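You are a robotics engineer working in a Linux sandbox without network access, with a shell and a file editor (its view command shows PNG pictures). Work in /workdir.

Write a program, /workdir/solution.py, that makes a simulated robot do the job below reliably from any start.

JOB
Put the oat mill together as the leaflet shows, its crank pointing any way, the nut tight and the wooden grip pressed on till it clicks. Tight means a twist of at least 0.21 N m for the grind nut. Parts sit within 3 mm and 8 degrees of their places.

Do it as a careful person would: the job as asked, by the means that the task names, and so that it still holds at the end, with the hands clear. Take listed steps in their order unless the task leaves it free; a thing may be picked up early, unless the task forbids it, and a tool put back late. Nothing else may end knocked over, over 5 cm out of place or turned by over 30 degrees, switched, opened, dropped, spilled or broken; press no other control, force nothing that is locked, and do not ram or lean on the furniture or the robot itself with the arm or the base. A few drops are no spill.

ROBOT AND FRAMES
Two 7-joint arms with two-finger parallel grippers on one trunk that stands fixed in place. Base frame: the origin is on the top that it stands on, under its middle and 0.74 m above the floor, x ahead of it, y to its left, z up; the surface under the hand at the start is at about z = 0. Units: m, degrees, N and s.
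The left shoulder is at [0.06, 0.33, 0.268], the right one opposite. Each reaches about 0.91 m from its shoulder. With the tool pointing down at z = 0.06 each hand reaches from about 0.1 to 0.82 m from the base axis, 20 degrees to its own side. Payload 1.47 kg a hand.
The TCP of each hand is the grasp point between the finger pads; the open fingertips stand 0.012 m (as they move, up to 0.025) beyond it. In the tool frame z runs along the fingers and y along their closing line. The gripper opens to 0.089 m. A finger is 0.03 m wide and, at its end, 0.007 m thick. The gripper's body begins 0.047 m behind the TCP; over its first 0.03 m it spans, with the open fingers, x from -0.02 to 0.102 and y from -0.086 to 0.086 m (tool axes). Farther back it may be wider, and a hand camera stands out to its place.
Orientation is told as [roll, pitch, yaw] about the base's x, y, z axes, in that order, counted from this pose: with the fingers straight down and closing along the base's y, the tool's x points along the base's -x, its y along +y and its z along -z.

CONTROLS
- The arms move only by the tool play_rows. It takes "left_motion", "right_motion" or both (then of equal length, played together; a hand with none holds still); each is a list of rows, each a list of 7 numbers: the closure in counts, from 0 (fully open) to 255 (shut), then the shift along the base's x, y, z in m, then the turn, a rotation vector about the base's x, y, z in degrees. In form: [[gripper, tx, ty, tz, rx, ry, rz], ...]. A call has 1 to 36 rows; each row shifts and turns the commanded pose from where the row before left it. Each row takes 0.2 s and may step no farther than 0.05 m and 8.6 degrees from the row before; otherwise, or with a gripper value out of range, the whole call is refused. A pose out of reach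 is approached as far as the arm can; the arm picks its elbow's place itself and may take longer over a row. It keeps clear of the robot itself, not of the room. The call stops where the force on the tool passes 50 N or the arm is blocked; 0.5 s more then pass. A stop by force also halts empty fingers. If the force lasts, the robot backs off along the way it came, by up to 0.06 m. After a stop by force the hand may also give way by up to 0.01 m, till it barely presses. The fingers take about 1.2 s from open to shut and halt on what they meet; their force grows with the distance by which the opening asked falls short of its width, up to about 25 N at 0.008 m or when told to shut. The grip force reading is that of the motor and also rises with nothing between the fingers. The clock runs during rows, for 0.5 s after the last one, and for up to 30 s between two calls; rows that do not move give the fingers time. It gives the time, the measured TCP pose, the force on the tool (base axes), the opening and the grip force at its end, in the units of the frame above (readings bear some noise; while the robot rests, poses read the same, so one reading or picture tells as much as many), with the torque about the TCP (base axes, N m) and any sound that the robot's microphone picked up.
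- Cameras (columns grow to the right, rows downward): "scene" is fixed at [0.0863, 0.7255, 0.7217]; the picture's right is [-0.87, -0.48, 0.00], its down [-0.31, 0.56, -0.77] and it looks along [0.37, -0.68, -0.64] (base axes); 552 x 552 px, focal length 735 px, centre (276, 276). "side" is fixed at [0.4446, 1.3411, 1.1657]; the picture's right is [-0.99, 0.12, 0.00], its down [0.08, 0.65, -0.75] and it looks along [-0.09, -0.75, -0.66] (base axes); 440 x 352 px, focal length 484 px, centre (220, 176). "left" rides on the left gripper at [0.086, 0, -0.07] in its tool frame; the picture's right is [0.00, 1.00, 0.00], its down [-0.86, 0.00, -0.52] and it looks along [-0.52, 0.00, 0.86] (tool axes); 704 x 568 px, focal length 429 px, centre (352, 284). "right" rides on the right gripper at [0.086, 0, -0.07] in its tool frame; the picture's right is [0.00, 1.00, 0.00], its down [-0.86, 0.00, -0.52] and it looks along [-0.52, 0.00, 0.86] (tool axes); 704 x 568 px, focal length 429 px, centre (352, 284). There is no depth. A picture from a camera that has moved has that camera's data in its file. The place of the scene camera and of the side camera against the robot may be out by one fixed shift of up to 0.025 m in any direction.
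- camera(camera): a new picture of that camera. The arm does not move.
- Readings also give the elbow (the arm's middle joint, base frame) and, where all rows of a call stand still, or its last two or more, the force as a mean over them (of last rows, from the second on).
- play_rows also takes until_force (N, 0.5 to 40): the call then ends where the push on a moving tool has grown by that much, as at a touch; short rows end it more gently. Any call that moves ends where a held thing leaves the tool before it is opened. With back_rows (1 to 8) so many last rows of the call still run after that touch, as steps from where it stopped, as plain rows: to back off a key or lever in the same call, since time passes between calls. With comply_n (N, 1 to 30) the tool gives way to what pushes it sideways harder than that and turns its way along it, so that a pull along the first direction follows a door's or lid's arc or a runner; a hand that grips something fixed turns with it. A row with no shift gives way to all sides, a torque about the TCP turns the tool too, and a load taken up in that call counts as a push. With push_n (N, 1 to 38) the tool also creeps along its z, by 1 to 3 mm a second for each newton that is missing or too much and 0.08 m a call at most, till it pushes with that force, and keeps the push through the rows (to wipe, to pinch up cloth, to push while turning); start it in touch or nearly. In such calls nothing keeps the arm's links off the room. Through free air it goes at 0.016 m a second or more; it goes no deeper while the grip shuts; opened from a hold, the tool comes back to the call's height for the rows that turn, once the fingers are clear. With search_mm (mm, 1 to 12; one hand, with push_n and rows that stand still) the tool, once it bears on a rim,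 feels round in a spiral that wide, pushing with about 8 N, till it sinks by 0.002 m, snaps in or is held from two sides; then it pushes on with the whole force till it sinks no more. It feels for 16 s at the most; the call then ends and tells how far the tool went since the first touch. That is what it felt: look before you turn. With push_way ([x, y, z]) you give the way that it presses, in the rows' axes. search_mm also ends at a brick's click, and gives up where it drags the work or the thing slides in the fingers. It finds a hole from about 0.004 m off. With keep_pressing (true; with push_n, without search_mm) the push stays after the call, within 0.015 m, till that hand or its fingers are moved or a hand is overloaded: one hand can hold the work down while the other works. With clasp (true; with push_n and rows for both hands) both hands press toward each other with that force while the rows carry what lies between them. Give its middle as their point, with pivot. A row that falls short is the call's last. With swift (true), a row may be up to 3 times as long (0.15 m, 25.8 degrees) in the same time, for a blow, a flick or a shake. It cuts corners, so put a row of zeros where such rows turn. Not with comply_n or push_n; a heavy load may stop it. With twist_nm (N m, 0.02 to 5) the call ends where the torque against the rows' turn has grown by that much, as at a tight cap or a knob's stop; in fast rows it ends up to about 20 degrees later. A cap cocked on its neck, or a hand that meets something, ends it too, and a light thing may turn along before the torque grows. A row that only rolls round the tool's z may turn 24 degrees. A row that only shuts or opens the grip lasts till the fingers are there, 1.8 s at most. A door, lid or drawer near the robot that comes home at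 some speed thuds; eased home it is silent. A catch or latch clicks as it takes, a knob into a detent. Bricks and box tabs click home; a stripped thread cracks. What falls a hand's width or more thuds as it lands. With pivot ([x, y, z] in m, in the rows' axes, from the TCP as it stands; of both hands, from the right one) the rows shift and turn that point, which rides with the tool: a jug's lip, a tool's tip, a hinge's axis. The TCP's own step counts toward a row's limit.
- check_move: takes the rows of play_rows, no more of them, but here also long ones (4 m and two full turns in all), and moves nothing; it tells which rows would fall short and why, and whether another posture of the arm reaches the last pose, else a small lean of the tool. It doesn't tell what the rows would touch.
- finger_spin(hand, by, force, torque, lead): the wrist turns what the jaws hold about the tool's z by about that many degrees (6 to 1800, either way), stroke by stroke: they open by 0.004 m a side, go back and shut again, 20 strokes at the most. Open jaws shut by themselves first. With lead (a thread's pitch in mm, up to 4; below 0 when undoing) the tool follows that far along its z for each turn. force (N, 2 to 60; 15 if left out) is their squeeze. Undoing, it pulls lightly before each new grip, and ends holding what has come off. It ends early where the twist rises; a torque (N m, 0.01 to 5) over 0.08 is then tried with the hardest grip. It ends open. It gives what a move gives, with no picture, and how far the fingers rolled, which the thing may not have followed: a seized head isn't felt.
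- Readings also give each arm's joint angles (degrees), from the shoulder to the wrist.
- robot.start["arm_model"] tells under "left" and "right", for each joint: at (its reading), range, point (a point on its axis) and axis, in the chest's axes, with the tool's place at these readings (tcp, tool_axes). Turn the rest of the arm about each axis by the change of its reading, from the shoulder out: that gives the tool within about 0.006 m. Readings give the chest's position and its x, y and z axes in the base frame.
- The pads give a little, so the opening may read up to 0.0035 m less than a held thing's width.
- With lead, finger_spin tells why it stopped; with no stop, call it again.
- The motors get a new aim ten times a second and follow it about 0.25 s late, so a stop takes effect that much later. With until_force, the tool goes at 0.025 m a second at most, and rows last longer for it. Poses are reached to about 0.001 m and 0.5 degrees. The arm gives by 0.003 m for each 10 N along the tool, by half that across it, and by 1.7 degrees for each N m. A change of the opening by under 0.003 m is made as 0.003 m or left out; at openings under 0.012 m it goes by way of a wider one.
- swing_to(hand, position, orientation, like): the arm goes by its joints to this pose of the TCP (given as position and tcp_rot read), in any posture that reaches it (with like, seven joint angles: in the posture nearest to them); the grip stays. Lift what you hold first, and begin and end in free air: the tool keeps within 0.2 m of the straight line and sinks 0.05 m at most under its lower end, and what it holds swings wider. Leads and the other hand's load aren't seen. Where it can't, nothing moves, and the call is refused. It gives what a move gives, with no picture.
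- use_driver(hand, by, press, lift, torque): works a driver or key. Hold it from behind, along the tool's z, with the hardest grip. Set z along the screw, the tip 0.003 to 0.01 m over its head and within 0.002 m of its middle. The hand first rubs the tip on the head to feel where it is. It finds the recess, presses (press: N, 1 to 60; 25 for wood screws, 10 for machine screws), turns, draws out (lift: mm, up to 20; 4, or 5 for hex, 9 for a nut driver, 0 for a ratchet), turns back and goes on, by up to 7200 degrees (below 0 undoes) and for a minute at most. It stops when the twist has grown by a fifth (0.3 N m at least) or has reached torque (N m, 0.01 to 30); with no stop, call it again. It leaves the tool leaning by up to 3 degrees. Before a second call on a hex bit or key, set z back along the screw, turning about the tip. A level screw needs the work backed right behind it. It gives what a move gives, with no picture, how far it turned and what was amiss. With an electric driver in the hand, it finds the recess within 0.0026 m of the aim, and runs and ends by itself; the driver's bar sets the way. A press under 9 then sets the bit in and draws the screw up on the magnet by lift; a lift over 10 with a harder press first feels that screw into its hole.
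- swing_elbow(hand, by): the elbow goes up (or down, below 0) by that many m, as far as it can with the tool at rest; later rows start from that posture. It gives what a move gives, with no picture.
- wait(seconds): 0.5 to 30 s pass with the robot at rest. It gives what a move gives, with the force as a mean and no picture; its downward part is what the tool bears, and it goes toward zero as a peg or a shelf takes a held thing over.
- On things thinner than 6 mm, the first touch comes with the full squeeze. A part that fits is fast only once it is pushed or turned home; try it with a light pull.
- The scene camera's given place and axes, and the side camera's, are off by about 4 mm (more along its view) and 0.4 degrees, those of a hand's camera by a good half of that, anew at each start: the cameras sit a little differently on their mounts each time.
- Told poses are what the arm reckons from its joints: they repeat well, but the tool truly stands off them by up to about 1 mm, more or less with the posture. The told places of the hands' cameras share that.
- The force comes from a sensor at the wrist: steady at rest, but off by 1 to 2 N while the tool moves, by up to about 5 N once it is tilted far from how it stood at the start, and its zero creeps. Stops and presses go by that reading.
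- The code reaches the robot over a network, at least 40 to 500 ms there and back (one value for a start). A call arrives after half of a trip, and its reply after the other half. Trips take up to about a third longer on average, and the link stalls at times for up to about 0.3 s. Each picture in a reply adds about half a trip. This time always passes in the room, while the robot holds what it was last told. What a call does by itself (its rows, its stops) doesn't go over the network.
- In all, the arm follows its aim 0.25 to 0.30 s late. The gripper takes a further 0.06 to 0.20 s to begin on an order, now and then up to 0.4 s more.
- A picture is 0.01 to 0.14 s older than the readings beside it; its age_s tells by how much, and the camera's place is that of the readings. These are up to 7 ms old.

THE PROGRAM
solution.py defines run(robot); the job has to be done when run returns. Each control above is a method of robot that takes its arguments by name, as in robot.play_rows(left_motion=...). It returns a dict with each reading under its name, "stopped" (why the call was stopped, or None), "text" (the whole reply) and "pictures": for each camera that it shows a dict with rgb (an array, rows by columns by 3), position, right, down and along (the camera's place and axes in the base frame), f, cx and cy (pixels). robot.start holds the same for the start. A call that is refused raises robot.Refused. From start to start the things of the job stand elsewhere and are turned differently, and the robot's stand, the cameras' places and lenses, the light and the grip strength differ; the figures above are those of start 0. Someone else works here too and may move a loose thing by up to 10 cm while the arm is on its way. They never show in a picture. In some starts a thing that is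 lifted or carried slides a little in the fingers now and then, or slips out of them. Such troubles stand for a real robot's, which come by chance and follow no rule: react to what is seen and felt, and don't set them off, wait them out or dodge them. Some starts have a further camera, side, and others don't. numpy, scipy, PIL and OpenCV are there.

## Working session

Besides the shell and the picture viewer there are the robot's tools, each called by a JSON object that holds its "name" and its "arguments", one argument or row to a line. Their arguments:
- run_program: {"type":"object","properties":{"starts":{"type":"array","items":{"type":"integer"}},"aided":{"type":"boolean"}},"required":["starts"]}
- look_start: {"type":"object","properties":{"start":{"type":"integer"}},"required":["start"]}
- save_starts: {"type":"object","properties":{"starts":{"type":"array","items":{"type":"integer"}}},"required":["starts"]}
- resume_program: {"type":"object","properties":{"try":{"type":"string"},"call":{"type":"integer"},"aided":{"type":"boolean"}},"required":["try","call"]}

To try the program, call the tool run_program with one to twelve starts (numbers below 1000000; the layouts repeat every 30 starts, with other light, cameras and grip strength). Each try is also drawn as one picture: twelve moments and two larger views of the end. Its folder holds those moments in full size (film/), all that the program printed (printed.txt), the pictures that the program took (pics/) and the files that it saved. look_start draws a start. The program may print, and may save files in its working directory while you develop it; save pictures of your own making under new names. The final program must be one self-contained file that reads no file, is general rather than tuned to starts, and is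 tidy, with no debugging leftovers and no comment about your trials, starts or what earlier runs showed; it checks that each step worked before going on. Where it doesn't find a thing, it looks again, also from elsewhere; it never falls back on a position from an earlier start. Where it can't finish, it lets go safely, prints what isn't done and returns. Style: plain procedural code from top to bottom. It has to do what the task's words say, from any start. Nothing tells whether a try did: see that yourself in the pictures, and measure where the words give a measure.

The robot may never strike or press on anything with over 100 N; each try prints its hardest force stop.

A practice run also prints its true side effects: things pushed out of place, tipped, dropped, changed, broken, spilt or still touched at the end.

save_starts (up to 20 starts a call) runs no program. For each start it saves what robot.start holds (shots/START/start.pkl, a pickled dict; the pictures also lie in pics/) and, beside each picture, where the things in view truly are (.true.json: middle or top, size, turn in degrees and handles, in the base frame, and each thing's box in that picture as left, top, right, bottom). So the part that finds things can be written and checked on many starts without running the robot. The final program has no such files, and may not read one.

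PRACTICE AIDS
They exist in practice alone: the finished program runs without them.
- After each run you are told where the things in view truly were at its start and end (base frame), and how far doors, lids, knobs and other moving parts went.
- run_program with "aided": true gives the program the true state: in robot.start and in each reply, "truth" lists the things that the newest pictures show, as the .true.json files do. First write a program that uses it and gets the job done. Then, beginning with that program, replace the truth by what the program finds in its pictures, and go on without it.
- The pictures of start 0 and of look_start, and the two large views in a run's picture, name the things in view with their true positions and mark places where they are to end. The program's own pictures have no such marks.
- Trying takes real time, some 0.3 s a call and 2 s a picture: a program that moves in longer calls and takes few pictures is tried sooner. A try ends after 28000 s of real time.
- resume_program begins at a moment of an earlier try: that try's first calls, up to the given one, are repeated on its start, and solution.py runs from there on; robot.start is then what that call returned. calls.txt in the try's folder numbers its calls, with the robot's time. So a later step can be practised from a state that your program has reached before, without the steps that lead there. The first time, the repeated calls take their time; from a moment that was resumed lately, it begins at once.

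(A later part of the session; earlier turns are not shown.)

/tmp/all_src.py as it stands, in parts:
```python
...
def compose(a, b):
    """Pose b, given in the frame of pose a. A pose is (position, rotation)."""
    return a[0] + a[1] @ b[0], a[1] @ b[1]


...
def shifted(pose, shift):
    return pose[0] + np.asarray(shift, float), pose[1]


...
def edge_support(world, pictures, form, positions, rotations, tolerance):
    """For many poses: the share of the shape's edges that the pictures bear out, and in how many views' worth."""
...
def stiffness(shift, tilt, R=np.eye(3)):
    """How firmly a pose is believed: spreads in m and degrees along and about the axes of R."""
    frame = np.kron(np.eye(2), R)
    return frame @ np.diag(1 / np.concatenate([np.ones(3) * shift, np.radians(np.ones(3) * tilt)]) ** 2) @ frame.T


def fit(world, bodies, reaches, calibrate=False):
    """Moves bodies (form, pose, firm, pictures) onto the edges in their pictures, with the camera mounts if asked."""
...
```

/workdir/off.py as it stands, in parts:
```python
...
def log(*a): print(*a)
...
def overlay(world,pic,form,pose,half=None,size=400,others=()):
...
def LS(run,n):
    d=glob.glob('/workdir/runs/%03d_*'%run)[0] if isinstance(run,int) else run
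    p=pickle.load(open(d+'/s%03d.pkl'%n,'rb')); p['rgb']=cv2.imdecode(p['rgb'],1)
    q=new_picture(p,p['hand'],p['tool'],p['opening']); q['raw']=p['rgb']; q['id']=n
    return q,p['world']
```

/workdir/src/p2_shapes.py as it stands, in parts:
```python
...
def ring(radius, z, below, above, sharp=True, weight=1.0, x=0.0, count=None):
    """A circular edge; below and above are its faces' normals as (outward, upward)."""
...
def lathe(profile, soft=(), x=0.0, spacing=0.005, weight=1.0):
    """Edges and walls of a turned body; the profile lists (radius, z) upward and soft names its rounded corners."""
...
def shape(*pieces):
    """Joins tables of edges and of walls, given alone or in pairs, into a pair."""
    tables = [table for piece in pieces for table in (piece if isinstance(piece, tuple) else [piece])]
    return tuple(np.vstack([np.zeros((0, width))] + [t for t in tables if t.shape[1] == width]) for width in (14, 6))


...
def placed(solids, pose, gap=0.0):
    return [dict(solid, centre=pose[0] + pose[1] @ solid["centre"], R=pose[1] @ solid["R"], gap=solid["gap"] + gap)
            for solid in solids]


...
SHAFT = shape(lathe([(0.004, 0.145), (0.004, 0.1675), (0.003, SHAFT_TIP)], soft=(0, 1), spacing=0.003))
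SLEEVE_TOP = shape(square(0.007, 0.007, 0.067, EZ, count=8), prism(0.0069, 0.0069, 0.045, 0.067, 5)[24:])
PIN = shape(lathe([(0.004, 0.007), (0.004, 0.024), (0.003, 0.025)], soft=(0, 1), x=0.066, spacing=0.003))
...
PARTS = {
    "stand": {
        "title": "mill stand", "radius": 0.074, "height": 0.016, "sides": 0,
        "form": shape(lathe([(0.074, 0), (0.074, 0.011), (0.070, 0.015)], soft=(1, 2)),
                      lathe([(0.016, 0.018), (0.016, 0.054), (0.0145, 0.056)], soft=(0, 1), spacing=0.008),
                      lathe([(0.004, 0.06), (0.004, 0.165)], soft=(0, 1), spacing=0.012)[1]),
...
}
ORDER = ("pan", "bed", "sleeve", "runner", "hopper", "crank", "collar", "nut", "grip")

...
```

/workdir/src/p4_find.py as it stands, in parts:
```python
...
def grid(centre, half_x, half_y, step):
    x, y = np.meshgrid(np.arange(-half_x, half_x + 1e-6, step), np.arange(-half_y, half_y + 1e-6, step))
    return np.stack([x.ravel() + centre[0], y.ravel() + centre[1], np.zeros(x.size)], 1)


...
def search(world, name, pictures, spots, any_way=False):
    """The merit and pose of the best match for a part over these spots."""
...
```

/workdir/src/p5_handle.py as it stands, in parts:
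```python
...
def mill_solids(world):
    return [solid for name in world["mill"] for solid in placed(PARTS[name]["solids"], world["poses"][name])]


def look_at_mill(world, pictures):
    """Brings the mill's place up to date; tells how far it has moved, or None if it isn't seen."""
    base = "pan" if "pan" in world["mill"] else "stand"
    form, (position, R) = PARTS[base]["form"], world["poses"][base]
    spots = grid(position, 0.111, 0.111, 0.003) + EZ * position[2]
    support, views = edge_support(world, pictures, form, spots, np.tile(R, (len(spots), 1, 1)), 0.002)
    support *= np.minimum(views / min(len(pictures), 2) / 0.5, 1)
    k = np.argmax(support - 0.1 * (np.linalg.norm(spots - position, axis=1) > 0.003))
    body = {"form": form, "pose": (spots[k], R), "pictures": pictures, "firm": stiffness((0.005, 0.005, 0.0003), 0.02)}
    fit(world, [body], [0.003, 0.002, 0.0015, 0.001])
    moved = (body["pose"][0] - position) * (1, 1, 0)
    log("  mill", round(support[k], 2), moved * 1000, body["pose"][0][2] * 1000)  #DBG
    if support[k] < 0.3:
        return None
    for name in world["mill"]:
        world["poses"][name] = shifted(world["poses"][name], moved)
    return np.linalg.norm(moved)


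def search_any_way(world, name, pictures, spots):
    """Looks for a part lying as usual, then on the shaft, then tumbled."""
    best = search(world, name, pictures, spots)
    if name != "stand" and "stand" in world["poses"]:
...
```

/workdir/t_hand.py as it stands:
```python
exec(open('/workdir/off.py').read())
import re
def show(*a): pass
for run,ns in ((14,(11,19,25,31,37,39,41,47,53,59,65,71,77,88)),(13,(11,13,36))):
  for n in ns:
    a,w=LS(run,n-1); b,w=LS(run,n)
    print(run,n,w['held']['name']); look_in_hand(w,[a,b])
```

```bash
cd /workdir && cat src/p6_job.py; sed -n '/^def take_reply/,/^def swing/p' src/p1_arm.py; cat mk.sh lg.sh res.sh pic.py
```

```text
# ---------------------------------------------------------------- putting the parts on

NUT_TWIST = 0.28
NUT_LEAD = 0.00125


def target_of(name):
    """The part whose top a part goes over, and the height at which they meet."""
    if name in ("runner", "hopper", "crank"):
        return "sleeve", 0.141
    return {"pan": ("stand", 0.056), "grip": ("crank", 0.153)}.get(name, ("stand", SHAFT_TIP))


def aim_for(world, name, pictures):
    """The point, and for a square the turn, at which the held part has to enter."""
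    target, _ = target_of(name)
    body = {"form": PARTS[target]["form"], "pose": world["poses"][target], "pictures": pictures,
            "firm": stiffness((0.002, 0.002, 0.0005), (0.02, 0.02, 3))}
    if target == "sleeve":
        body["form"] = SLEEVE_TOP
        body["pose"] = best_spin(world, "sleeve", pictures, body["pose"])
    elif target == "crank":
        rotations = np.array([turn(EZ, yaw) for yaw in range(0, 360, 2)])
        support = merit(world, "crank", pictures, np.tile(body["pose"][0], (180, 1)), rotations, 0.0015)
        body["pose"] = body["pose"][0], rotations[np.argmax(support)]
    elif name != "pan":
        body["form"] = SHAFT
    fit(world, [body], [0.002, 0.0015, 0.001, 0.0007])
    support = edge_support(world, pictures, body["form"], body["pose"][0][None], body["pose"][1][None], 0.0004)[0][0]
    log("  aim", target, round(support, 2), body["pose"][0] * 1000, (body["pose"][0] - world["poses"][target][0]) * 1000, round(heading(body["pose"][1][:, 0]), 1), round(heading(world["poses"][target][1][:, 0]), 1))  #DBG
    show(world, pictures, body["form"], body["pose"], name + "_aim")  #DBG
    world["poses"][target] = body["pose"][0] * (1, 1, 0) + EZ * world["poses"][target][0][2], body["pose"][1]
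    point = compose(body["pose"], (CRANK_PIN, np.eye(3)))[0] if target == "crank" else body["pose"][0]
    return point * (1, 1, 0), heading(body["pose"][1][:, 0])


def fitting_route(world, name, yaw):
    """The tool's poses for two looks at the mill, over it and at the seat."""
    seat = seat_of(world, name, yaw)
    high = tool_for(world, shifted(seat, EZ * (SHAFT_TIP + 0.014 - seat[0][2])))
    back, side = unit(high[1][:, 0] * (-1, -1, 0)) * (PARTS[name]["radius"] + 0.028), high[1][:, 1] * 0.033
    down, lean = tool_for(world, seat), present_hold(world)[0][1]
    looking = high[0], turn(high[1][:, 1], (12 - lean) * (lean < -7)) @ high[1]
    return [shifted(looking, back + side), shifted(looking, back - side), high, shifted(down, (high[0] - down[0]) / 2), down]


def go_to_mill(robot, world, name):
    """Carries the held part over the mill and measures both; gives the part's pose at the height of the table."""
    hand = world["held"]["hand"]
    for _ in range(4):
        square = target_of(name)[0] == "sleeve"
        yaws = heading(world["poses"]["sleeve"][1][:, 0]) + np.arange(0, 360, 90) if square else np.arange(0, 360, 15)
        routes, solids = [fitting_route(world, name, yaw) for yaw in yaws], solids_of(world, name)
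        room = np.min([room_for([route[k] for route in routes], hand_spheres(width_of(name) + 0.006), solids)
                       for k in range(5)], 0)
        log("  fitting room", room.max().round(4), "lean", round(present_hold(world)[0][1], 1))  #DBG
        fine = np.flatnonzero(room > 0.0005)
        index = go(robot, world, hand, [routes[k] for k in fine], np.maximum(0.004 - room[fine], 0) * 300,
                   loaded_hand(world), solids) if len(fine) else None
        if index is None:
            raise Trouble("the %s can't be put on with this hold" % PARTS[name]["title"])
        route, yaw = routes[fine[index]], yaws[fine[index]]
        check_hold(world)
        pictures = [take_picture(robot, world, hand)]
        move(robot, world, hand, route[1], 0.02)
        check_hold(world)
        pictures.append(take_picture(robot, world, hand))
        before, seat = world["held"]["pose"], seat_of(world, name)[0]
        look_in_hand(world, pictures)
        slid = difference(world["held"]["pose"], before)
        for picture in pictures:
            picture["hidden by"] = placed(PARTS[name]["solids"], compose(picture["tool"], world["held"]["pose"]), 0.002) + mill_solids(world)
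        moved = look_at_mill(world, pictures)
        if moved is None:
            raise Trouble("the mill is not where it was")
        if moved < 0.012 and np.linalg.norm(slid * (1, 1, 1, 0.06, 0.06, 0.06)) < 0.006:
            point, facing = aim_for(world, name, pictures)
            if square:
                yaw = facing + 90 * round(wrap(heading(held_pose(world)[1][:, 0]) - facing) / 90)
            if np.linalg.norm((point - seat)[:2]) < 0.015:
                return point, turn(EZ, yaw)
    raise Trouble("the %s can't be lined up" % PARTS[name]["title"])


def feel_in(robot, world, hand):
    """Lets the tool feel for the hole."""
    play(robot, world, hand, [[world["closure"][hand], 0, 0, 0, 0, 0, 0]] * 2, push_n=8, search_mm=3.5, push_way=[0, 0, -1])
    log("    SEARCH", [l for l in world["reading"]["text"].split("\n") if not l.startswith(("left", "chest", "right", "t:"))], held_pose(world)[0] * 1000)  #DBG
    check_hold(world)


def height_of_held(world):
    return held_pose(world)[0][2]


def enter(robot, world, name, aim):
    """Brings the held part's hole onto what goes into it; tells whether it has gone in."""
    hand, entry = world["held"]["hand"], target_of(name)[1]
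    move(robot, world, hand, tool_for(world, shifted(aim, EZ * (SHAFT_TIP + 0.012))), 0.02)
    if entry < SHAFT_TIP and name != "grip":
        move(robot, world, hand, tool_for(world, shifted(aim, EZ * (SHAFT_TIP + 0.005))))
        if lower(robot, world, hand, height_of_held(world) - entry - 0.006, 0.004, 5):
            return False
    move(robot, world, hand, tool_for(world, shifted(aim, EZ * (entry + 0.003))), 0.012)
    if lower(robot, world, hand, 0.011, 0.001, 3.5) and height_of_held(world) > entry - 0.005:
        feel_in(robot, world, hand)
    return height_of_held(world) < entry - 0.004


def slide_home(robot, world, name):
    """Lowers a part that has gone in till it rests; tells whether that is at its seat."""
    hand, seat = world["held"]["hand"], PARTS[name]["seat"]
    for _ in range(4):
        if height_of_held(world) > seat + 0.006:
            lower(robot, world, hand, height_of_held(world) - seat - 0.004, 0.003, 7)
        if height_of_held(world) < seat + 0.008:
            lower(robot, world, hand, max(height_of_held(world) - seat + 0.003, 0.002), 0.001, 3.5)
        if height_of_held(world) < seat + 0.0022:
            return True
    return False


def tighten(robot, world, hand):
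    """Turns the nut, which is on the shaft and between the fingers, till it is tight."""
    start, nut = world["aim"][hand], world["poses"]["nut"]
    for _ in range(6):
        take_reply(world, robot.finger_spin(hand=hand, by=720, force=15, torque=NUT_TWIST, lead=NUT_LEAD * 1000))
        raw(world, "spin")  #DBG
        world["aim"][hand], world["closure"][hand] = tool_pose(world, hand), closure_for(opening_of(world, hand))
        position, R = world["aim"][hand]
        world["poses"]["nut"] = shifted(nut, EZ * (position[2] - start[0][2]))
        stop, above = world["reading"]["stopped"] or "", world["poses"]["nut"][0][2] - PARTS["nut"]["seat"]
        log("  spin", stop, world["reading"]["fingers rolled"], position * 1000, R[:, 2], round(above * 1000, 1), world["heard"])  #DBG
        if stop or above < -0.004:
            break
        move(robot, world, hand, (position, upright_to(-R[:, 2]).T @ R))
    rise(robot, world, hand, 0.05)
    look_at(world, "nut", [take_picture(robot, world, hand)])
    if "torque asked for" not in stop or not is_seated(world, "nut"):
        raise Trouble("the grind nut is not tight")
    world["fast"].add("nut")


def has_clicked(world):
    return any(sound in world["heard"] for sound in ("snap", "click"))


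def press_home(robot, world):
    """Presses the grip, which sits on its pin, with shut fingertips till it clicks."""
    top = world["poses"]["grip"][0] + EZ * (PARTS["grip"]["height"] + fingertip(0))
    routes = [[(top + EZ * up, tool_rotation(yaw)) for up in (0.035, 0)] for yaw in range(0, 360, 15)]
    for hand in sorted(HANDS, key=lambda hand: hand in world["parked"]):
        park(robot, world, other_hand(hand))
        if go(robot, world, hand, routes, np.zeros(len(routes)), OPEN_HAND, solids_of(world)) is not None:
            break
    else:
        raise Trouble("the wooden grip is out of reach")
    if look_at(world, "grip", [take_picture(robot, world, hand)]) < FAINT or not has_gone_in(world, "grip"):
        world["last seen"]["grip"] = world["poses"].pop("grip")[0]
        raise Trouble("the wooden grip is not on its pin")
    set_fingers(robot, world, hand, 0)
    top = world["poses"]["grip"][0] + EZ * (PARTS["grip"]["height"] + fingertip(0))
    move(robot, world, hand, (top + EZ * 0.007, world["aim"][hand][1]), 0.01)
    rest = force_on(world, hand)
    if lower(robot, world, hand, 0.014, 0.001, 3):
        for _ in range(16):
            push = force_on(world, hand) - rest
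            log("  press", push, tool_pose(world, hand)[0] * 1000, world["heard"])  #DBG
            if has_clicked(world) or push[2] > 42:
                world["fast"].add("grip")
                break
            move(robot, world, hand, shifted(world["aim"][hand], push * (0.0004, 0.0004, 0) - 0.003 * EZ), 0.0012)
    rise(robot, world, hand, 0.08)
    set_fingers(robot, world, hand, FULL_OPENING)
    if look_at(world, "grip", [take_picture(robot, world, hand)]) < FAINT or not is_seated(world, "grip"):
        world["fast"].discard("grip")
    if "grip" not in world["fast"]:
        raise Trouble("the wooden grip has not clicked")


def put_on(robot, world, name):
    hand = world["held"]["hand"]
    for _ in range(3):
        aim = go_to_mill(robot, world, name)
        world["heard"] = ""
        if enter(robot, world, name, aim):
            if name == "nut":
                lower(robot, world, hand, 0.006, 0.001, 3)
                world["poses"]["nut"], world["held"] = held_pose(world), None
                dump(world, "nut_on")  #DBG
                return tighten(robot, world, hand)
            if slide_home(robot, world, name) or name == "grip":
                let_go(robot, world, SHAFT_TIP + 0.025 - PARTS[name]["seat"])
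                if look_at(world, name, [take_picture(robot, world, hand)]) < FAINT:
                    find_again(robot, world, name)
                return
        world["held"]["sure"] = False
        rise(robot, world, hand, SHAFT_TIP + 0.015 - height_of_held(world))
    raise Trouble("the %s does not go on" % PARTS[name]["title"])


def is_seated(world, name):
    position, R = world["poses"][name]
    return on_shaft(world, name) and abs(position[2] - PARTS[name]["seat"]) < 0.003 and R[2, 2] > 0.99


def has_gone_in(world, name):
    """Whether a part needs no more carrying."""
    if name in ("nut", "grip"):
        return on_shaft(world, name) and world["poses"][name][0][2] < target_of(name)[1] - 0.003
    return is_seated(world, name)


def free_hands(robot, world):
    """After a mishap: puts down what is still held, and takes the hands up."""
    held = world["held"]
    if held and is_holding(world):
        try:
            rise(robot, world, held["hand"], max(SHAFT_TIP + 0.015 - height_of_held(world), 0))
            set_down(robot, world)
        except Trouble as trouble:
            print("Mishap:", trouble)
    if world["held"] and not is_holding(world):
        world["last seen"][held["name"]] = held_pose(world)[0]
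        del world["poses"][held["name"]]
        world["held"] = None
        set_fingers(robot, world, held["hand"], gape_for(held["name"]))
    for hand in HANDS:
        height = tool_pose(world, hand)[0][2]
        if world["held"] is None and height < 0.2:
            rise(robot, world, hand, 0.22 - height)


def advance(robot, world, name):
    """Does the next thing that a part needs; tells whether it is finished."""
    if world["held"]:
        put_on(robot, world, name)
    elif name not in world["poses"]:
        find_again(robot, world, name)
    elif not has_gone_in(world, name) or name == "nut" and name not in world["fast"]:
        hand, grasp = reach_round(robot, world, name) or (None, None)
        if hand and name == "nut" and has_gone_in(world, name):
            tighten(robot, world, hand)
        elif hand and has_gone_in(world, name):
            rise(robot, world, hand, SHAFT_TIP + 0.025 - PARTS[name]["seat"])
        elif hand:
            pick_up(robot, world, name, hand)
            if not grasp["direct"]:
                set_down(robot, world)
    elif name == "grip" and name not in world["fast"]:
        press_home(robot, world)
    else:
        return True
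    return False


def fit_part(robot, world, name):
    """Gets one part into its place, taking up the thread again after a mishap."""
    for _ in range(36):
        try:
            if advance(robot, world, name):
                world["mill"].append(name)
                world["poses"][name] = seat_of(world, name, heading(world["poses"][name][1][:, 0]))
                return
        except (Trouble, robot.Refused) as trouble:
            print("Mishap:", trouble)
            log("MISHAP", trouble)  #DBG
            free_hands(robot, world)
            world["mishaps"] = world.get("mishaps", 0) + 1; dump(world, "mishap%d" % world["mishaps"])  #DBG
    raise Trouble("the %s is not in its place" % PARTS[name]["title"])


def dump(world, tag):  #DBG
    log("DUMP", tag, "t", world["reading"]["t"])  #DBG
    pickle.dump(dict(world, evidence=[], reading={k: v for k, v in world["reading"].items() if k != "pictures"}), open("world_%s.pkl" % tag, "wb"))  #DBG


def run(robot):
    world = new_world(robot) if not RESUME else dict(pickle.loads(RESUME), resumed=True)  #DBG
    if "experiment" in globals(): return experiment(robot, world)  #DBG
    #REL world = new_world(robot)
    try:
        if not RESUME: look_round(robot, world)  #DBG
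        #REL look_round(robot, world)
        for name in ORDER:
            if name in world["mill"]: continue  #DBG
            log("=====", name, "t", world["reading"]["t"])  #DBG
            dump(world, name)  #DBG
            fit_part(robot, world, name)
        print("The oat mill is put together.")
    except Trouble as trouble:
        free_hands(robot, world)
        print("Stopped, as %s. Not done: %s." % (
            trouble, ", ".join(PARTS[name]["title"] for name in ORDER if name not in world["mill"])))
    if world["held"]:
        lower(robot, world, world["held"]["hand"], height_of_held(world), 0.004, 5)
        let_go(robot, world, 0.1)
    for hand in HANDS:
        park(robot, world, hand)


RESUME = None  #DBG
def take_reply(world, reply):
    world["reading"] = reply
    world["heard"] += str(reply.get("heard") or "")


def move(robot, world, hand, pose, step=0.025, **options):
    """A straight move of the tool."""
    change = difference(pose, world["aim"][hand])
    shift, spin = change[:3], np.degrees(change[3:])
    count = max(1, math.ceil(np.linalg.norm(shift) / step), math.ceil(np.linalg.norm(spin) / 7))
    row = [world["closure"][hand], *map(float, shift / count), *map(float, spin / count)]
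    stop = play(robot, world, hand, [row] * count, **options)
    log("    move miss", (difference(tool_pose(world, hand), pose) * (1000, 1000, 1000, 57, 57, 57)).round(1), stop and stop[:90])  #DBG
    return stop


def swing(robot, world, hand, path):
./build.sh p0_head.py p1_arm.py p2_shapes.py p3_vision.py p4_find.py p5_handle.py p6_job.py
#!/bin/bash
# lg.sh RUN : condensed log
d=$(ls -d /workdir/runs/$(printf %03d $1)_*${2:+start$2})
grep -v "^survey\|^flat\|posture\|mounts\|move miss.*None$\|fingers\|DUMP" $d/log.txt | sed 's/the force on the tool changed by as much as was asked; the commanded pose now lies on the row.s line, as far along as the tool got/TOUCH/; s/stopped in row \([0-9]*\) ([a-z]* hand)/r\1/; s/; the commanded pose is now the.*one//; s/  */ /g' | cut -c1-${W:-170}
#!/bin/bash
# res.sh RUN TAG [experiment file] : builds solution.py to resume from world_TAG.pkl; prints the call number
./mk.sh
[ -n "$3" ] && cat src/$3 >> solution.py
python3 - "$1" "$2" <<'P'
import sys,glob,base64,zlib,pickle
d=glob.glob('/workdir/runs/%03d_*'%int(sys.argv[1]))[0]
b=open(d+'/world_%s.pkl'%sys.argv[2],'rb').read()
open('/workdir/solution.py','a').write('import base64,zlib\nRESUME=zlib.decompress(base64.b64decode(%r))\n'%base64.b64encode(zlib.compress(b)))
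t=pickle.loads(b)['reading']['t']
L=[l.split() for l in open(d+'/calls.txt') if l.strip() and l.split()[0].isdigit()]
print(d,'t',t,[' '.join(l) for l in L if abs(float(l[1])-t)<0.7])
P
# pic.py RUN n n n : montage of saved pictures
import sys,glob,pickle,cv2,numpy as np
d=glob.glob('/workdir/runs/%03d_*'%int(sys.argv[1]))[0]
ims=[]
for n in sys.argv[2:]:
    im=cv2.imdecode(pickle.load(open(d+'/s%03d.pkl'%int(n),'rb'))['rgb'],1)[:,:,::-1].copy()
    cv2.putText(im,n,(5,20),0,0.7,(0,0,255),2); ims.append(im)
c=2 if len(ims)<5 else 3
while len(ims)%c and len(ims)>1: ims.append(ims[0]*0)
im=np.vstack([np.hstack(ims[i:i+c]) for i in range(0,len(ims),c)])
if c==3: im=cv2.resize(im,None,fx=.67,fy=.67,interpolation=cv2.INTER_AREA)
cv2.imwrite('/workdir/v/a.png',im)
```

```bash
cd /workdir && python3 pic.py 22 18 30 34 35 && cat off.py && ls runs | tail -8
```

```text
import sys,glob,pickle
import os
FILES=[f for f in ('p0_head.py','p1_arm.py','p2_shapes.py','p3_vision.py','p4_find.py','p5_handle.py','p6_job.py') if os.path.exists('/workdir/src/'+f)]
src=''.join(open('/workdir/src/'+f).read() for f in FILES)
open('/tmp/all_src.py','w').write(src)
exec(compile(src,'/tmp/all_src.py','exec'))
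from mont import mont
def log(*a): print(*a)
np.set_printoptions(precision=4,suppress=True,linewidth=200)
def LP(f):
    p=pickle.load(open(f,'rb')); q=new_picture(p,p['hand'],p['tool'],p['opening']); q['truth']=p['truth']; q['raw']=p['rgb']; q['name']=f; return q
def draw(world,pic,form,pose,im=None,M=None,col=(255,0,0)):
    s=project_shape(world,pic,form,pose[0][None],pose[1][None])
    M=np.array([[1,0,0],[0,1,0.]]) if M is None else M
    for p,ww,nn in zip(s['pixels'][0],s['weights'][0],s['normals'][0]):
        if ww>0.05:
            q=M@[*p,1];t=np.array([nn[1],-nn[0]])*1.5*max(1,M[0,0]**.5)
            cv2.line(im,tuple(((q-t)*16).astype(int).tolist()),tuple(((q+t)*16).astype(int).tolist()),col,1,cv2.LINE_AA,4)
def overlay(world,pic,form,pose,half=None,size=400,others=()):
    s=project_shape(world,pic,form,pose[0][None],pose[1][None])
    px=s['pixels'][0][s['all'][0]>0]
    lo,hi=px.min(0),px.max(0);c=(lo+hi)/2;half=half or max(hi-lo)/2*1.25+8
    k=size/(2*half)
    M=np.array([[k,0,-k*(c[0]-half)],[0,k,-k*(c[1]-half)]])
    im=cv2.warpAffine(pic['raw'][:,:,::-1],M,(size,size),flags=cv2.INTER_CUBIC)
    draw(world,pic,form,pose,im,M)
    for f,p in others: draw(world,pic,f,p,im,M,(0,200,0))
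    return im
SURVEYS=['runs/006_start12','runs/006_start23','runs/007_start20']+sorted(glob.glob('runs/008_*'))
def truth_of(pics):
    T={}
    for p in pics:
        for t in p['truth'] or []: T[t['name']+(str(len(t['size'])and t['foot_top_z'][1]>0.02) if 'board' in t['name'] else '')]=t
    return T
def LS(run,n):
    d=glob.glob('/workdir/runs/%03d_*'%run)[0] if isinstance(run,int) else run
    p=pickle.load(open(d+'/s%03d.pkl'%n,'rb')); p['rgb']=cv2.imdecode(p['rgb'],1)
    q=new_picture(p,p['hand'],p['tool'],p['opening']); q['raw']=p['rgb']; q['id']=n
    return q,p['world']
018_start7
019_start7
020_start7
021_start0
021_start1
021_start2
021_start3
022_start0
```

View /workdir/v/a.png

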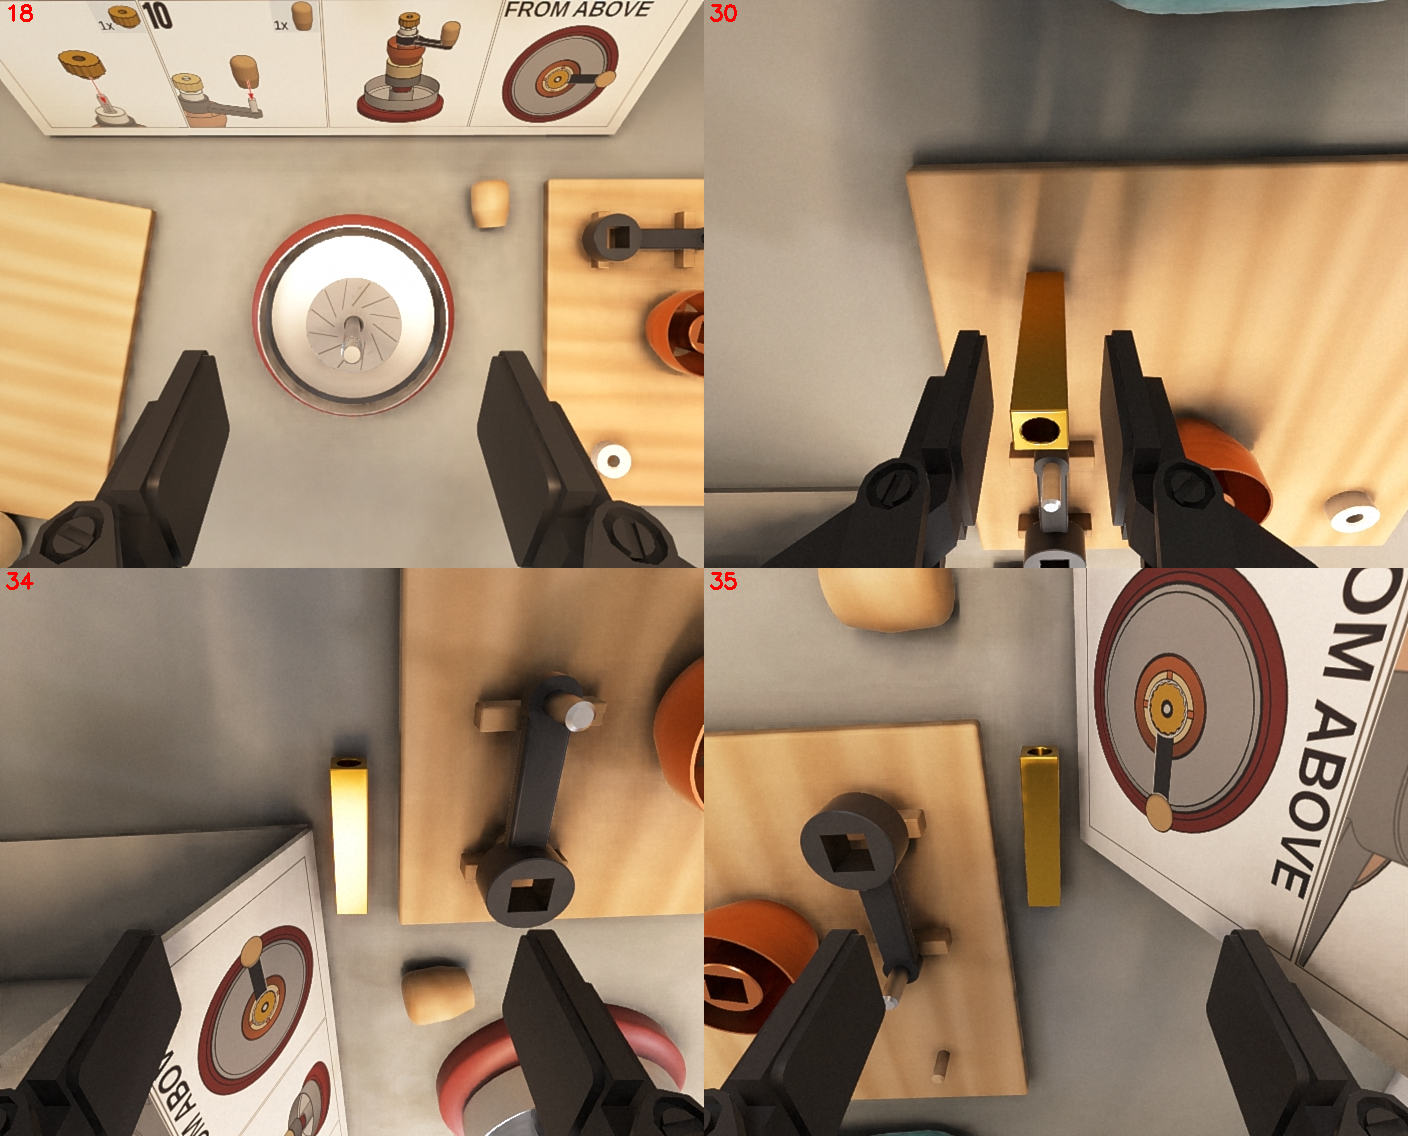

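```bash
cd /workdir && ls runs/022_start0 | grep -v "^s[0-9]\|^o[0-9]\|world_" ; cat > t_a.py <<'E'
exec(open('off.py').read())
p,w=LS(22,18)
print(w['poses']['stand'],w['poses']['pan'][0],w['poses']['bed'][0])
ims=[overlay(w,p,PARTS['pan']['form'],w['poses']['pan'],half=120,size=600,others=[(PARTS['stand']['form'],w['poses']['stand'])])]
look_at_mill(w,[p])
ims.append(overlay(w,p,PARTS['pan']['form'],w['poses']['pan'],half=120,size=600,others=[(PARTS['stand']['form'],w['poses']['stand'])]))
cv2.imwrite('v/a.png',np.hstack(ims))
E
python3 t_a.py; sed -n '/picture 17 /,/picture 18 /p' runs/022_start0/log.txt | cut -c1-200
```

```text
calls.txt
film
film.png
log.txt
pics
printed.txt
raw.txt
solution.py
(array([ 0.4127, -0.0171,  0.0003]), array([[ 1.    , -0.    , -0.    ],
       [ 0.    ,  1.    , -0.0001],
       [ 0.    ,  0.0001,  1.    ]])) [ 0.4125 -0.0179  0.018 ] [ 0.4127 -0.0178  0.057 ]
  mill 0.62 [ 8.2792  2.7895 -0.    ] 17.973751990680604
  picture 17 left t 142.8
  in hand 0.0 0.74 [-0.1129 -0.7617  0.6289] [ 0.0508 -0.3146  0.0759]
  in hand 0.15 0.75 [ 0.3722 -0.7177  0.2543] [ 0.0941 -2.0474  1.0534]
  mill 0.75 [-0.2679 -0.0579  0.    ] 18.031119644667154
  aim stand 0.55 [412.7284 -17.0567   0.614 ] [0.2091 0.8058 0.3304] 0.0 0.0
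    move miss [ 0.2 -0.9 -0.1  0.1  0.  -0. ] None
    move miss [-1.  -0.5  0.1  0.1  0.  -0. ] None
    lower 0.011 None [-1.1  0.  -0.4] [412.3072 -17.7251 161.4668]
    lower 0.1015 stopped in row 6 (left hand): the force on the tool changed by as much as was asked; the commanded pose now lies on the row's line, as far along as the tool got [-0.7 -0.6 -0.5] [412.
    lower 0.0912 None [-0.8  0.3 -0.8] [412.6552 -17.6761  61.7851]
    lower 0.0088 stopped in row 8 (left hand): the force on the tool changed by as much as was asked; the commanded pose now lies on the row's line, as far along as the tool got [-1.1  0.1  0.8] [412.
    fingers 0.07 54 0.0705
    move miss [-0.5 -0.2  0.1  0.1  0.  -0. ] None
  picture 18 left t 167.3
```

View /workdir/v/a.png

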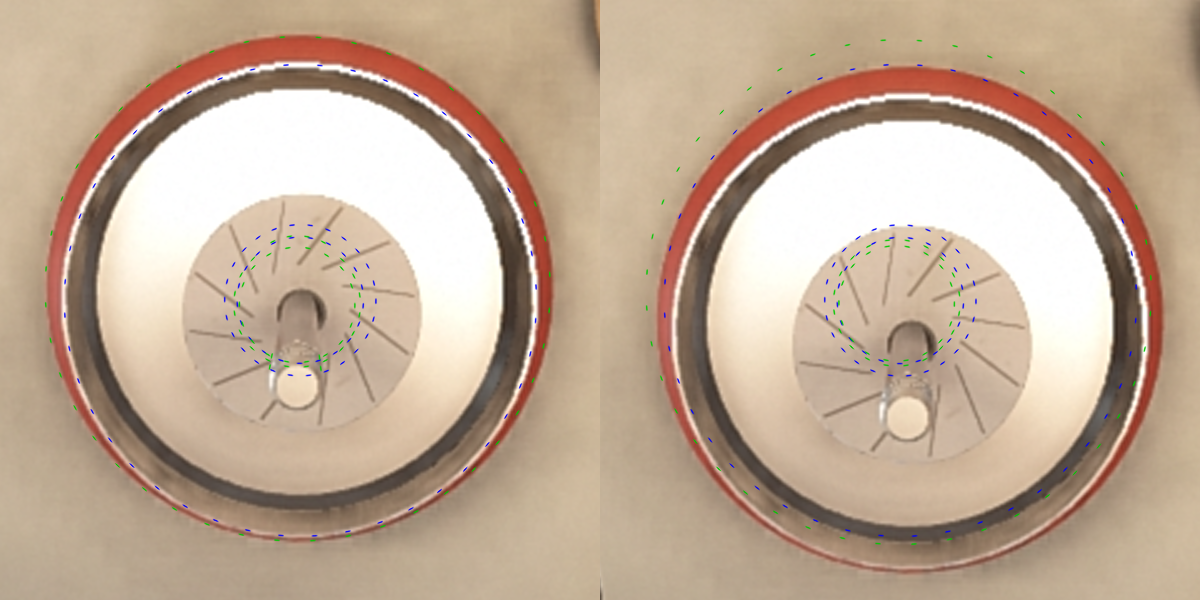

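```bash
cd /workdir && cp -r src src_ctx3 && python3 - <<'E'
import re
def sub(f,a,b,n=1):
    s=open('src/'+f).read()
    assert s.count(a)>=1,(f,a)
    assert n!=1 or s.count(a)==1,(f,a,s.count(a))
    open('src/'+f,'w').write(s.replace(a,b))
def func(f,name,new):
    s=open('src/'+f).read()
    m=re.search(r'^def %s\(.*?(?=^\n\n|\Z)'%name,s,re.S|re.M)
    open('src/'+f,'w').write(s[:m.start()]+new.lstrip('\n')+s[m.end():])
open('ed.py','w').write('''import re
def sub(f,a,b,n=1):
    f=[x for x in __import__("glob").glob("/workdir/src/%s*"%f)][0]
    s=open(f).read()
    assert s.count(a)>=1,(f,a)
    assert n!=1 or s.count(a)==1,(f,a,s.count(a))
    open(f,'w').write(s.replace(a,b))
def func(f,name,new):
    f=[x for x in __import__("glob").glob("/workdir/src/%s*"%f)][0]
    s=open(f).read()
    m=re.search(r'^def %s\\(.*?(?=^\\n\\n|\\Z)'%name,s,re.S|re.M)
    open(f,'w').write(s[:m.start()]+new.lstrip('\\n')+s[m.end():])
''')
E
cat > e1.py <<'E'
from ed import *
sub('p2','SLEEVE_TOP =','''FOOT = lathe([(0.074, 0), (0.074, 0.011), (0.070, 0.015)], soft=(1, 2))
PAN_RIM = ring(0.0615, 0.044, (1, 0), (0, 1))
SLEEVE_TOP =''')
sub('p2','''shape(lathe([(0.074, 0), (0.074, 0.011), (0.070, 0.015)], soft=(1, 2)),
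                      lathe([(0.016''','''shape(FOOT, lathe([(0.016''')
sub('p2','ORDER = (','REVERSIBLE = ("sleeve", "collar")\nORDER = (')
func('p5','mill_solids','''
def stack_solids(world):
    """What has been put on the stand so far."""
    return [solid for name in world["mill"][1:] for solid in placed(PARTS[name]["solids"], world["poses"][name])]
''')
func('p5','look_at_mill','''
def look_at_mill(world, pictures):
    """Brings the mill's place up to date; tells how far it has moved, or None if it isn't seen."""
    form = shape(FOOT, PAN_RIM, SHAFT) if "pan" in world["mill"] else PARTS["stand"]["form"]
    position, R = world["poses"]["stand"]
    spots = grid(position, 0.111, 0.111, 0.003)
    support, views = edge_support(world, pictures, form, spots, np.tile(R, (len(spots), 1, 1)), 0.002)
    support *= np.minimum(views / min(len(pictures), 2) / 0.5, 1)
    results = []
    for start, bonus in ((position, 0.1), (spots[np.argmax(support)], 0.0)):
        body = {"form": form, "pose": (start, R), "pictures": pictures, "firm": stiffness((0.005, 0.005, 0.0003), 0.02)}
        fit(world, [body], [0.003, 0.002, 0.0015, 0.001])
        score, views = edge_support(world, pictures, form, body["pose"][0][None], R[None], 0.0006)
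        results.append((score[0] * min(views[0] / 0.3, 1) + bonus, (body["pose"][0] - position) * (1, 1, 0)))
    score, moved = max(results, key=lambda result: result[0])
    log("  mill", [(round(float(s), 2), (m * 1000).round(1)) for s, m in results])  #DBG
    if score < 0.35:
        return None
    for name in world["mill"]:
        world["poses"][name] = shifted(world["poses"][name], moved)
    return np.linalg.norm(moved)
''')
sub('p6','+ mill_solids(world)','+ stack_solids(world)')
E
python3 e1.py; cat > t_a.py <<'E'
exec(open('off.py').read())
import re
for d in sorted(glob.glob('runs/01[4-9]_*')+glob.glob('runs/02[02]_*')):
    L=open(d+'/log.txt').read().split('\n'); last=None; done=set()
    for l in L:
        m=re.match(r'  picture (\d+)',l)
        if m: last=int(m[1])
        if l.startswith('  mill') and last not in done and len(done)<14:
            done.add(last)
            p,w=LS(d,last)
            if w['held']: p['hidden by']=placed(PARTS[w['held']['name']]['solids'],compose(p['tool'],w['held']['pose']),0.002)+stack_solids(w)
            print(d,last,w['mill'][-1],w['held'] and w['held']['name'],l.strip()[:40],end=' -> '); look_at_mill(w,[p])
E
python3 t_a.py 2>&1 | sed 's/array//g; s/  */ /g' | cut -c6-200
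```

```text
014_start7 11 stand pan mill 0.43 [-1.0488 -0.2793 0. ] 0.29 -> mill [(0.48, ([-1. , -0.2, -0. ])), (0.38, ([-0.9, -0.3, -0. ]))]
014_start7 19 stand pan mill 0.77 [-0.148 0.2928 -0. ] 0.25 -> mill [(0.8, ([-0.1, 0.4, -0. ])), (0.71, ([-0.1, 0.4, -0. ]))]
014_start7 25 pan bed mill 0.8 [0.9682 0.492 0. ] 18.06510 -> mill [(0.78, ([ 0.3, 0.3, -0. ])), (0.68, ([ 0.2, 0.3, -0. ]))]
014_start7 31 bed sleeve mill 0.48 [-0.4556 -2.2502 -0. ] 17.5 -> mill [(0.92, ([-0.6, -1.1, 0. ])), (0.82, ([-0.6, -1.2, -0. ]))]
014_start7 37 sleeve runner mill 0.44 [ 0.1724 0.5134 -0. ] 17.8 -> mill [(0.88, ([-0.3, 0.5, -0. ])), (0.78, ([-0.2, 0.5, -0. ]))]
014_start7 39 sleeve runner mill 0.45 [ 0.2518 0.3386 -0. ] 17.8 -> mill [(0.88, ([-0.5, -0.1, -0. ])), (0.78, ([-0.4, -0.1, -0. ]))]
014_start7 41 sleeve runner mill 0.45 [ 0.1574 -0.4304 -0. ] 17.8 -> mill [(0.88, ([-0.6, -0.5, -0. ])), (0.78, ([-0.5, -0.5, -0. ]))]
014_start7 47 sleeve runner mill 0.41 [ 0.185 1.0745 -0. ] 17.8 -> mill [(0.76, ([ 0. , 0.3, -0. ])), (0.66, ([ 0. , 0.3, -0. ]))]
014_start7 53 runner hopper mill 0.54 [-0.2569 0.1362 -0. ] 17.9 -> mill [(0.95, ([-0.5, -1.5, -0. ])), (0.87, ([-0.7, -2.2, -0. ]))]
014_start7 59 hopper crank mill 0.44 [-0.0536 -0.1964 -0. ] 17.7 -> mill [(0.61, ([-0., -1., 0.])), (0.56, ([-0.9, -2.6, -0. ]))]
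014_start7 65 crank collar mill 0.55 [-0.0166 -0.0802 -0. ] 17.6 -> mill [(0.84, ([-0.5, -1.2, 0. ])), (0.76, ([-0.8, -2.5, -0. ]))]
014_start7 71 crank collar mill 0.5 [ 0.362 -0.5056 -0. ] 17.99 -> mill [(0.82, ([ 0.2, -0.2, 0. ])), (0.72, ([ 0.3, -0.3, -0. ]))]
014_start7 77 crank collar mill 0.49 [ 0.2664 0.288 -0. ] 17.7 -> mill [(0.87, ([-0.2, 0. , 0. ])), (0.78, ([-0.3, 0. , -0. ]))]
014_start7 88 collar nut mill 0.48 [-2.2296 -0.1102 0. ] 18.1 -> mill [(0.74, ([ 0.6, -0.5, -0. ])), (0.64, ([ 0.6, -0.5, -0. ]))]
015_start7 88 collar nut mill 0.49 [-1.8947 -0.0152 0. ] 18.2 -> mill [(0.75, ([ 0.5, -0.2, -0. ])), (0.65, ([ 0.5, -0.2, -0. ]))]
back (most recent call last):
 "/workdir/t_a.py", line 4, in <module>
en(d+'/log.txt').read().split('\n'); last=None; done=set()
^^^^^^^^^^^^^^
otFoundError: [Errno 2] No such file or directory: 'runs/017_start7/log.txt'
```

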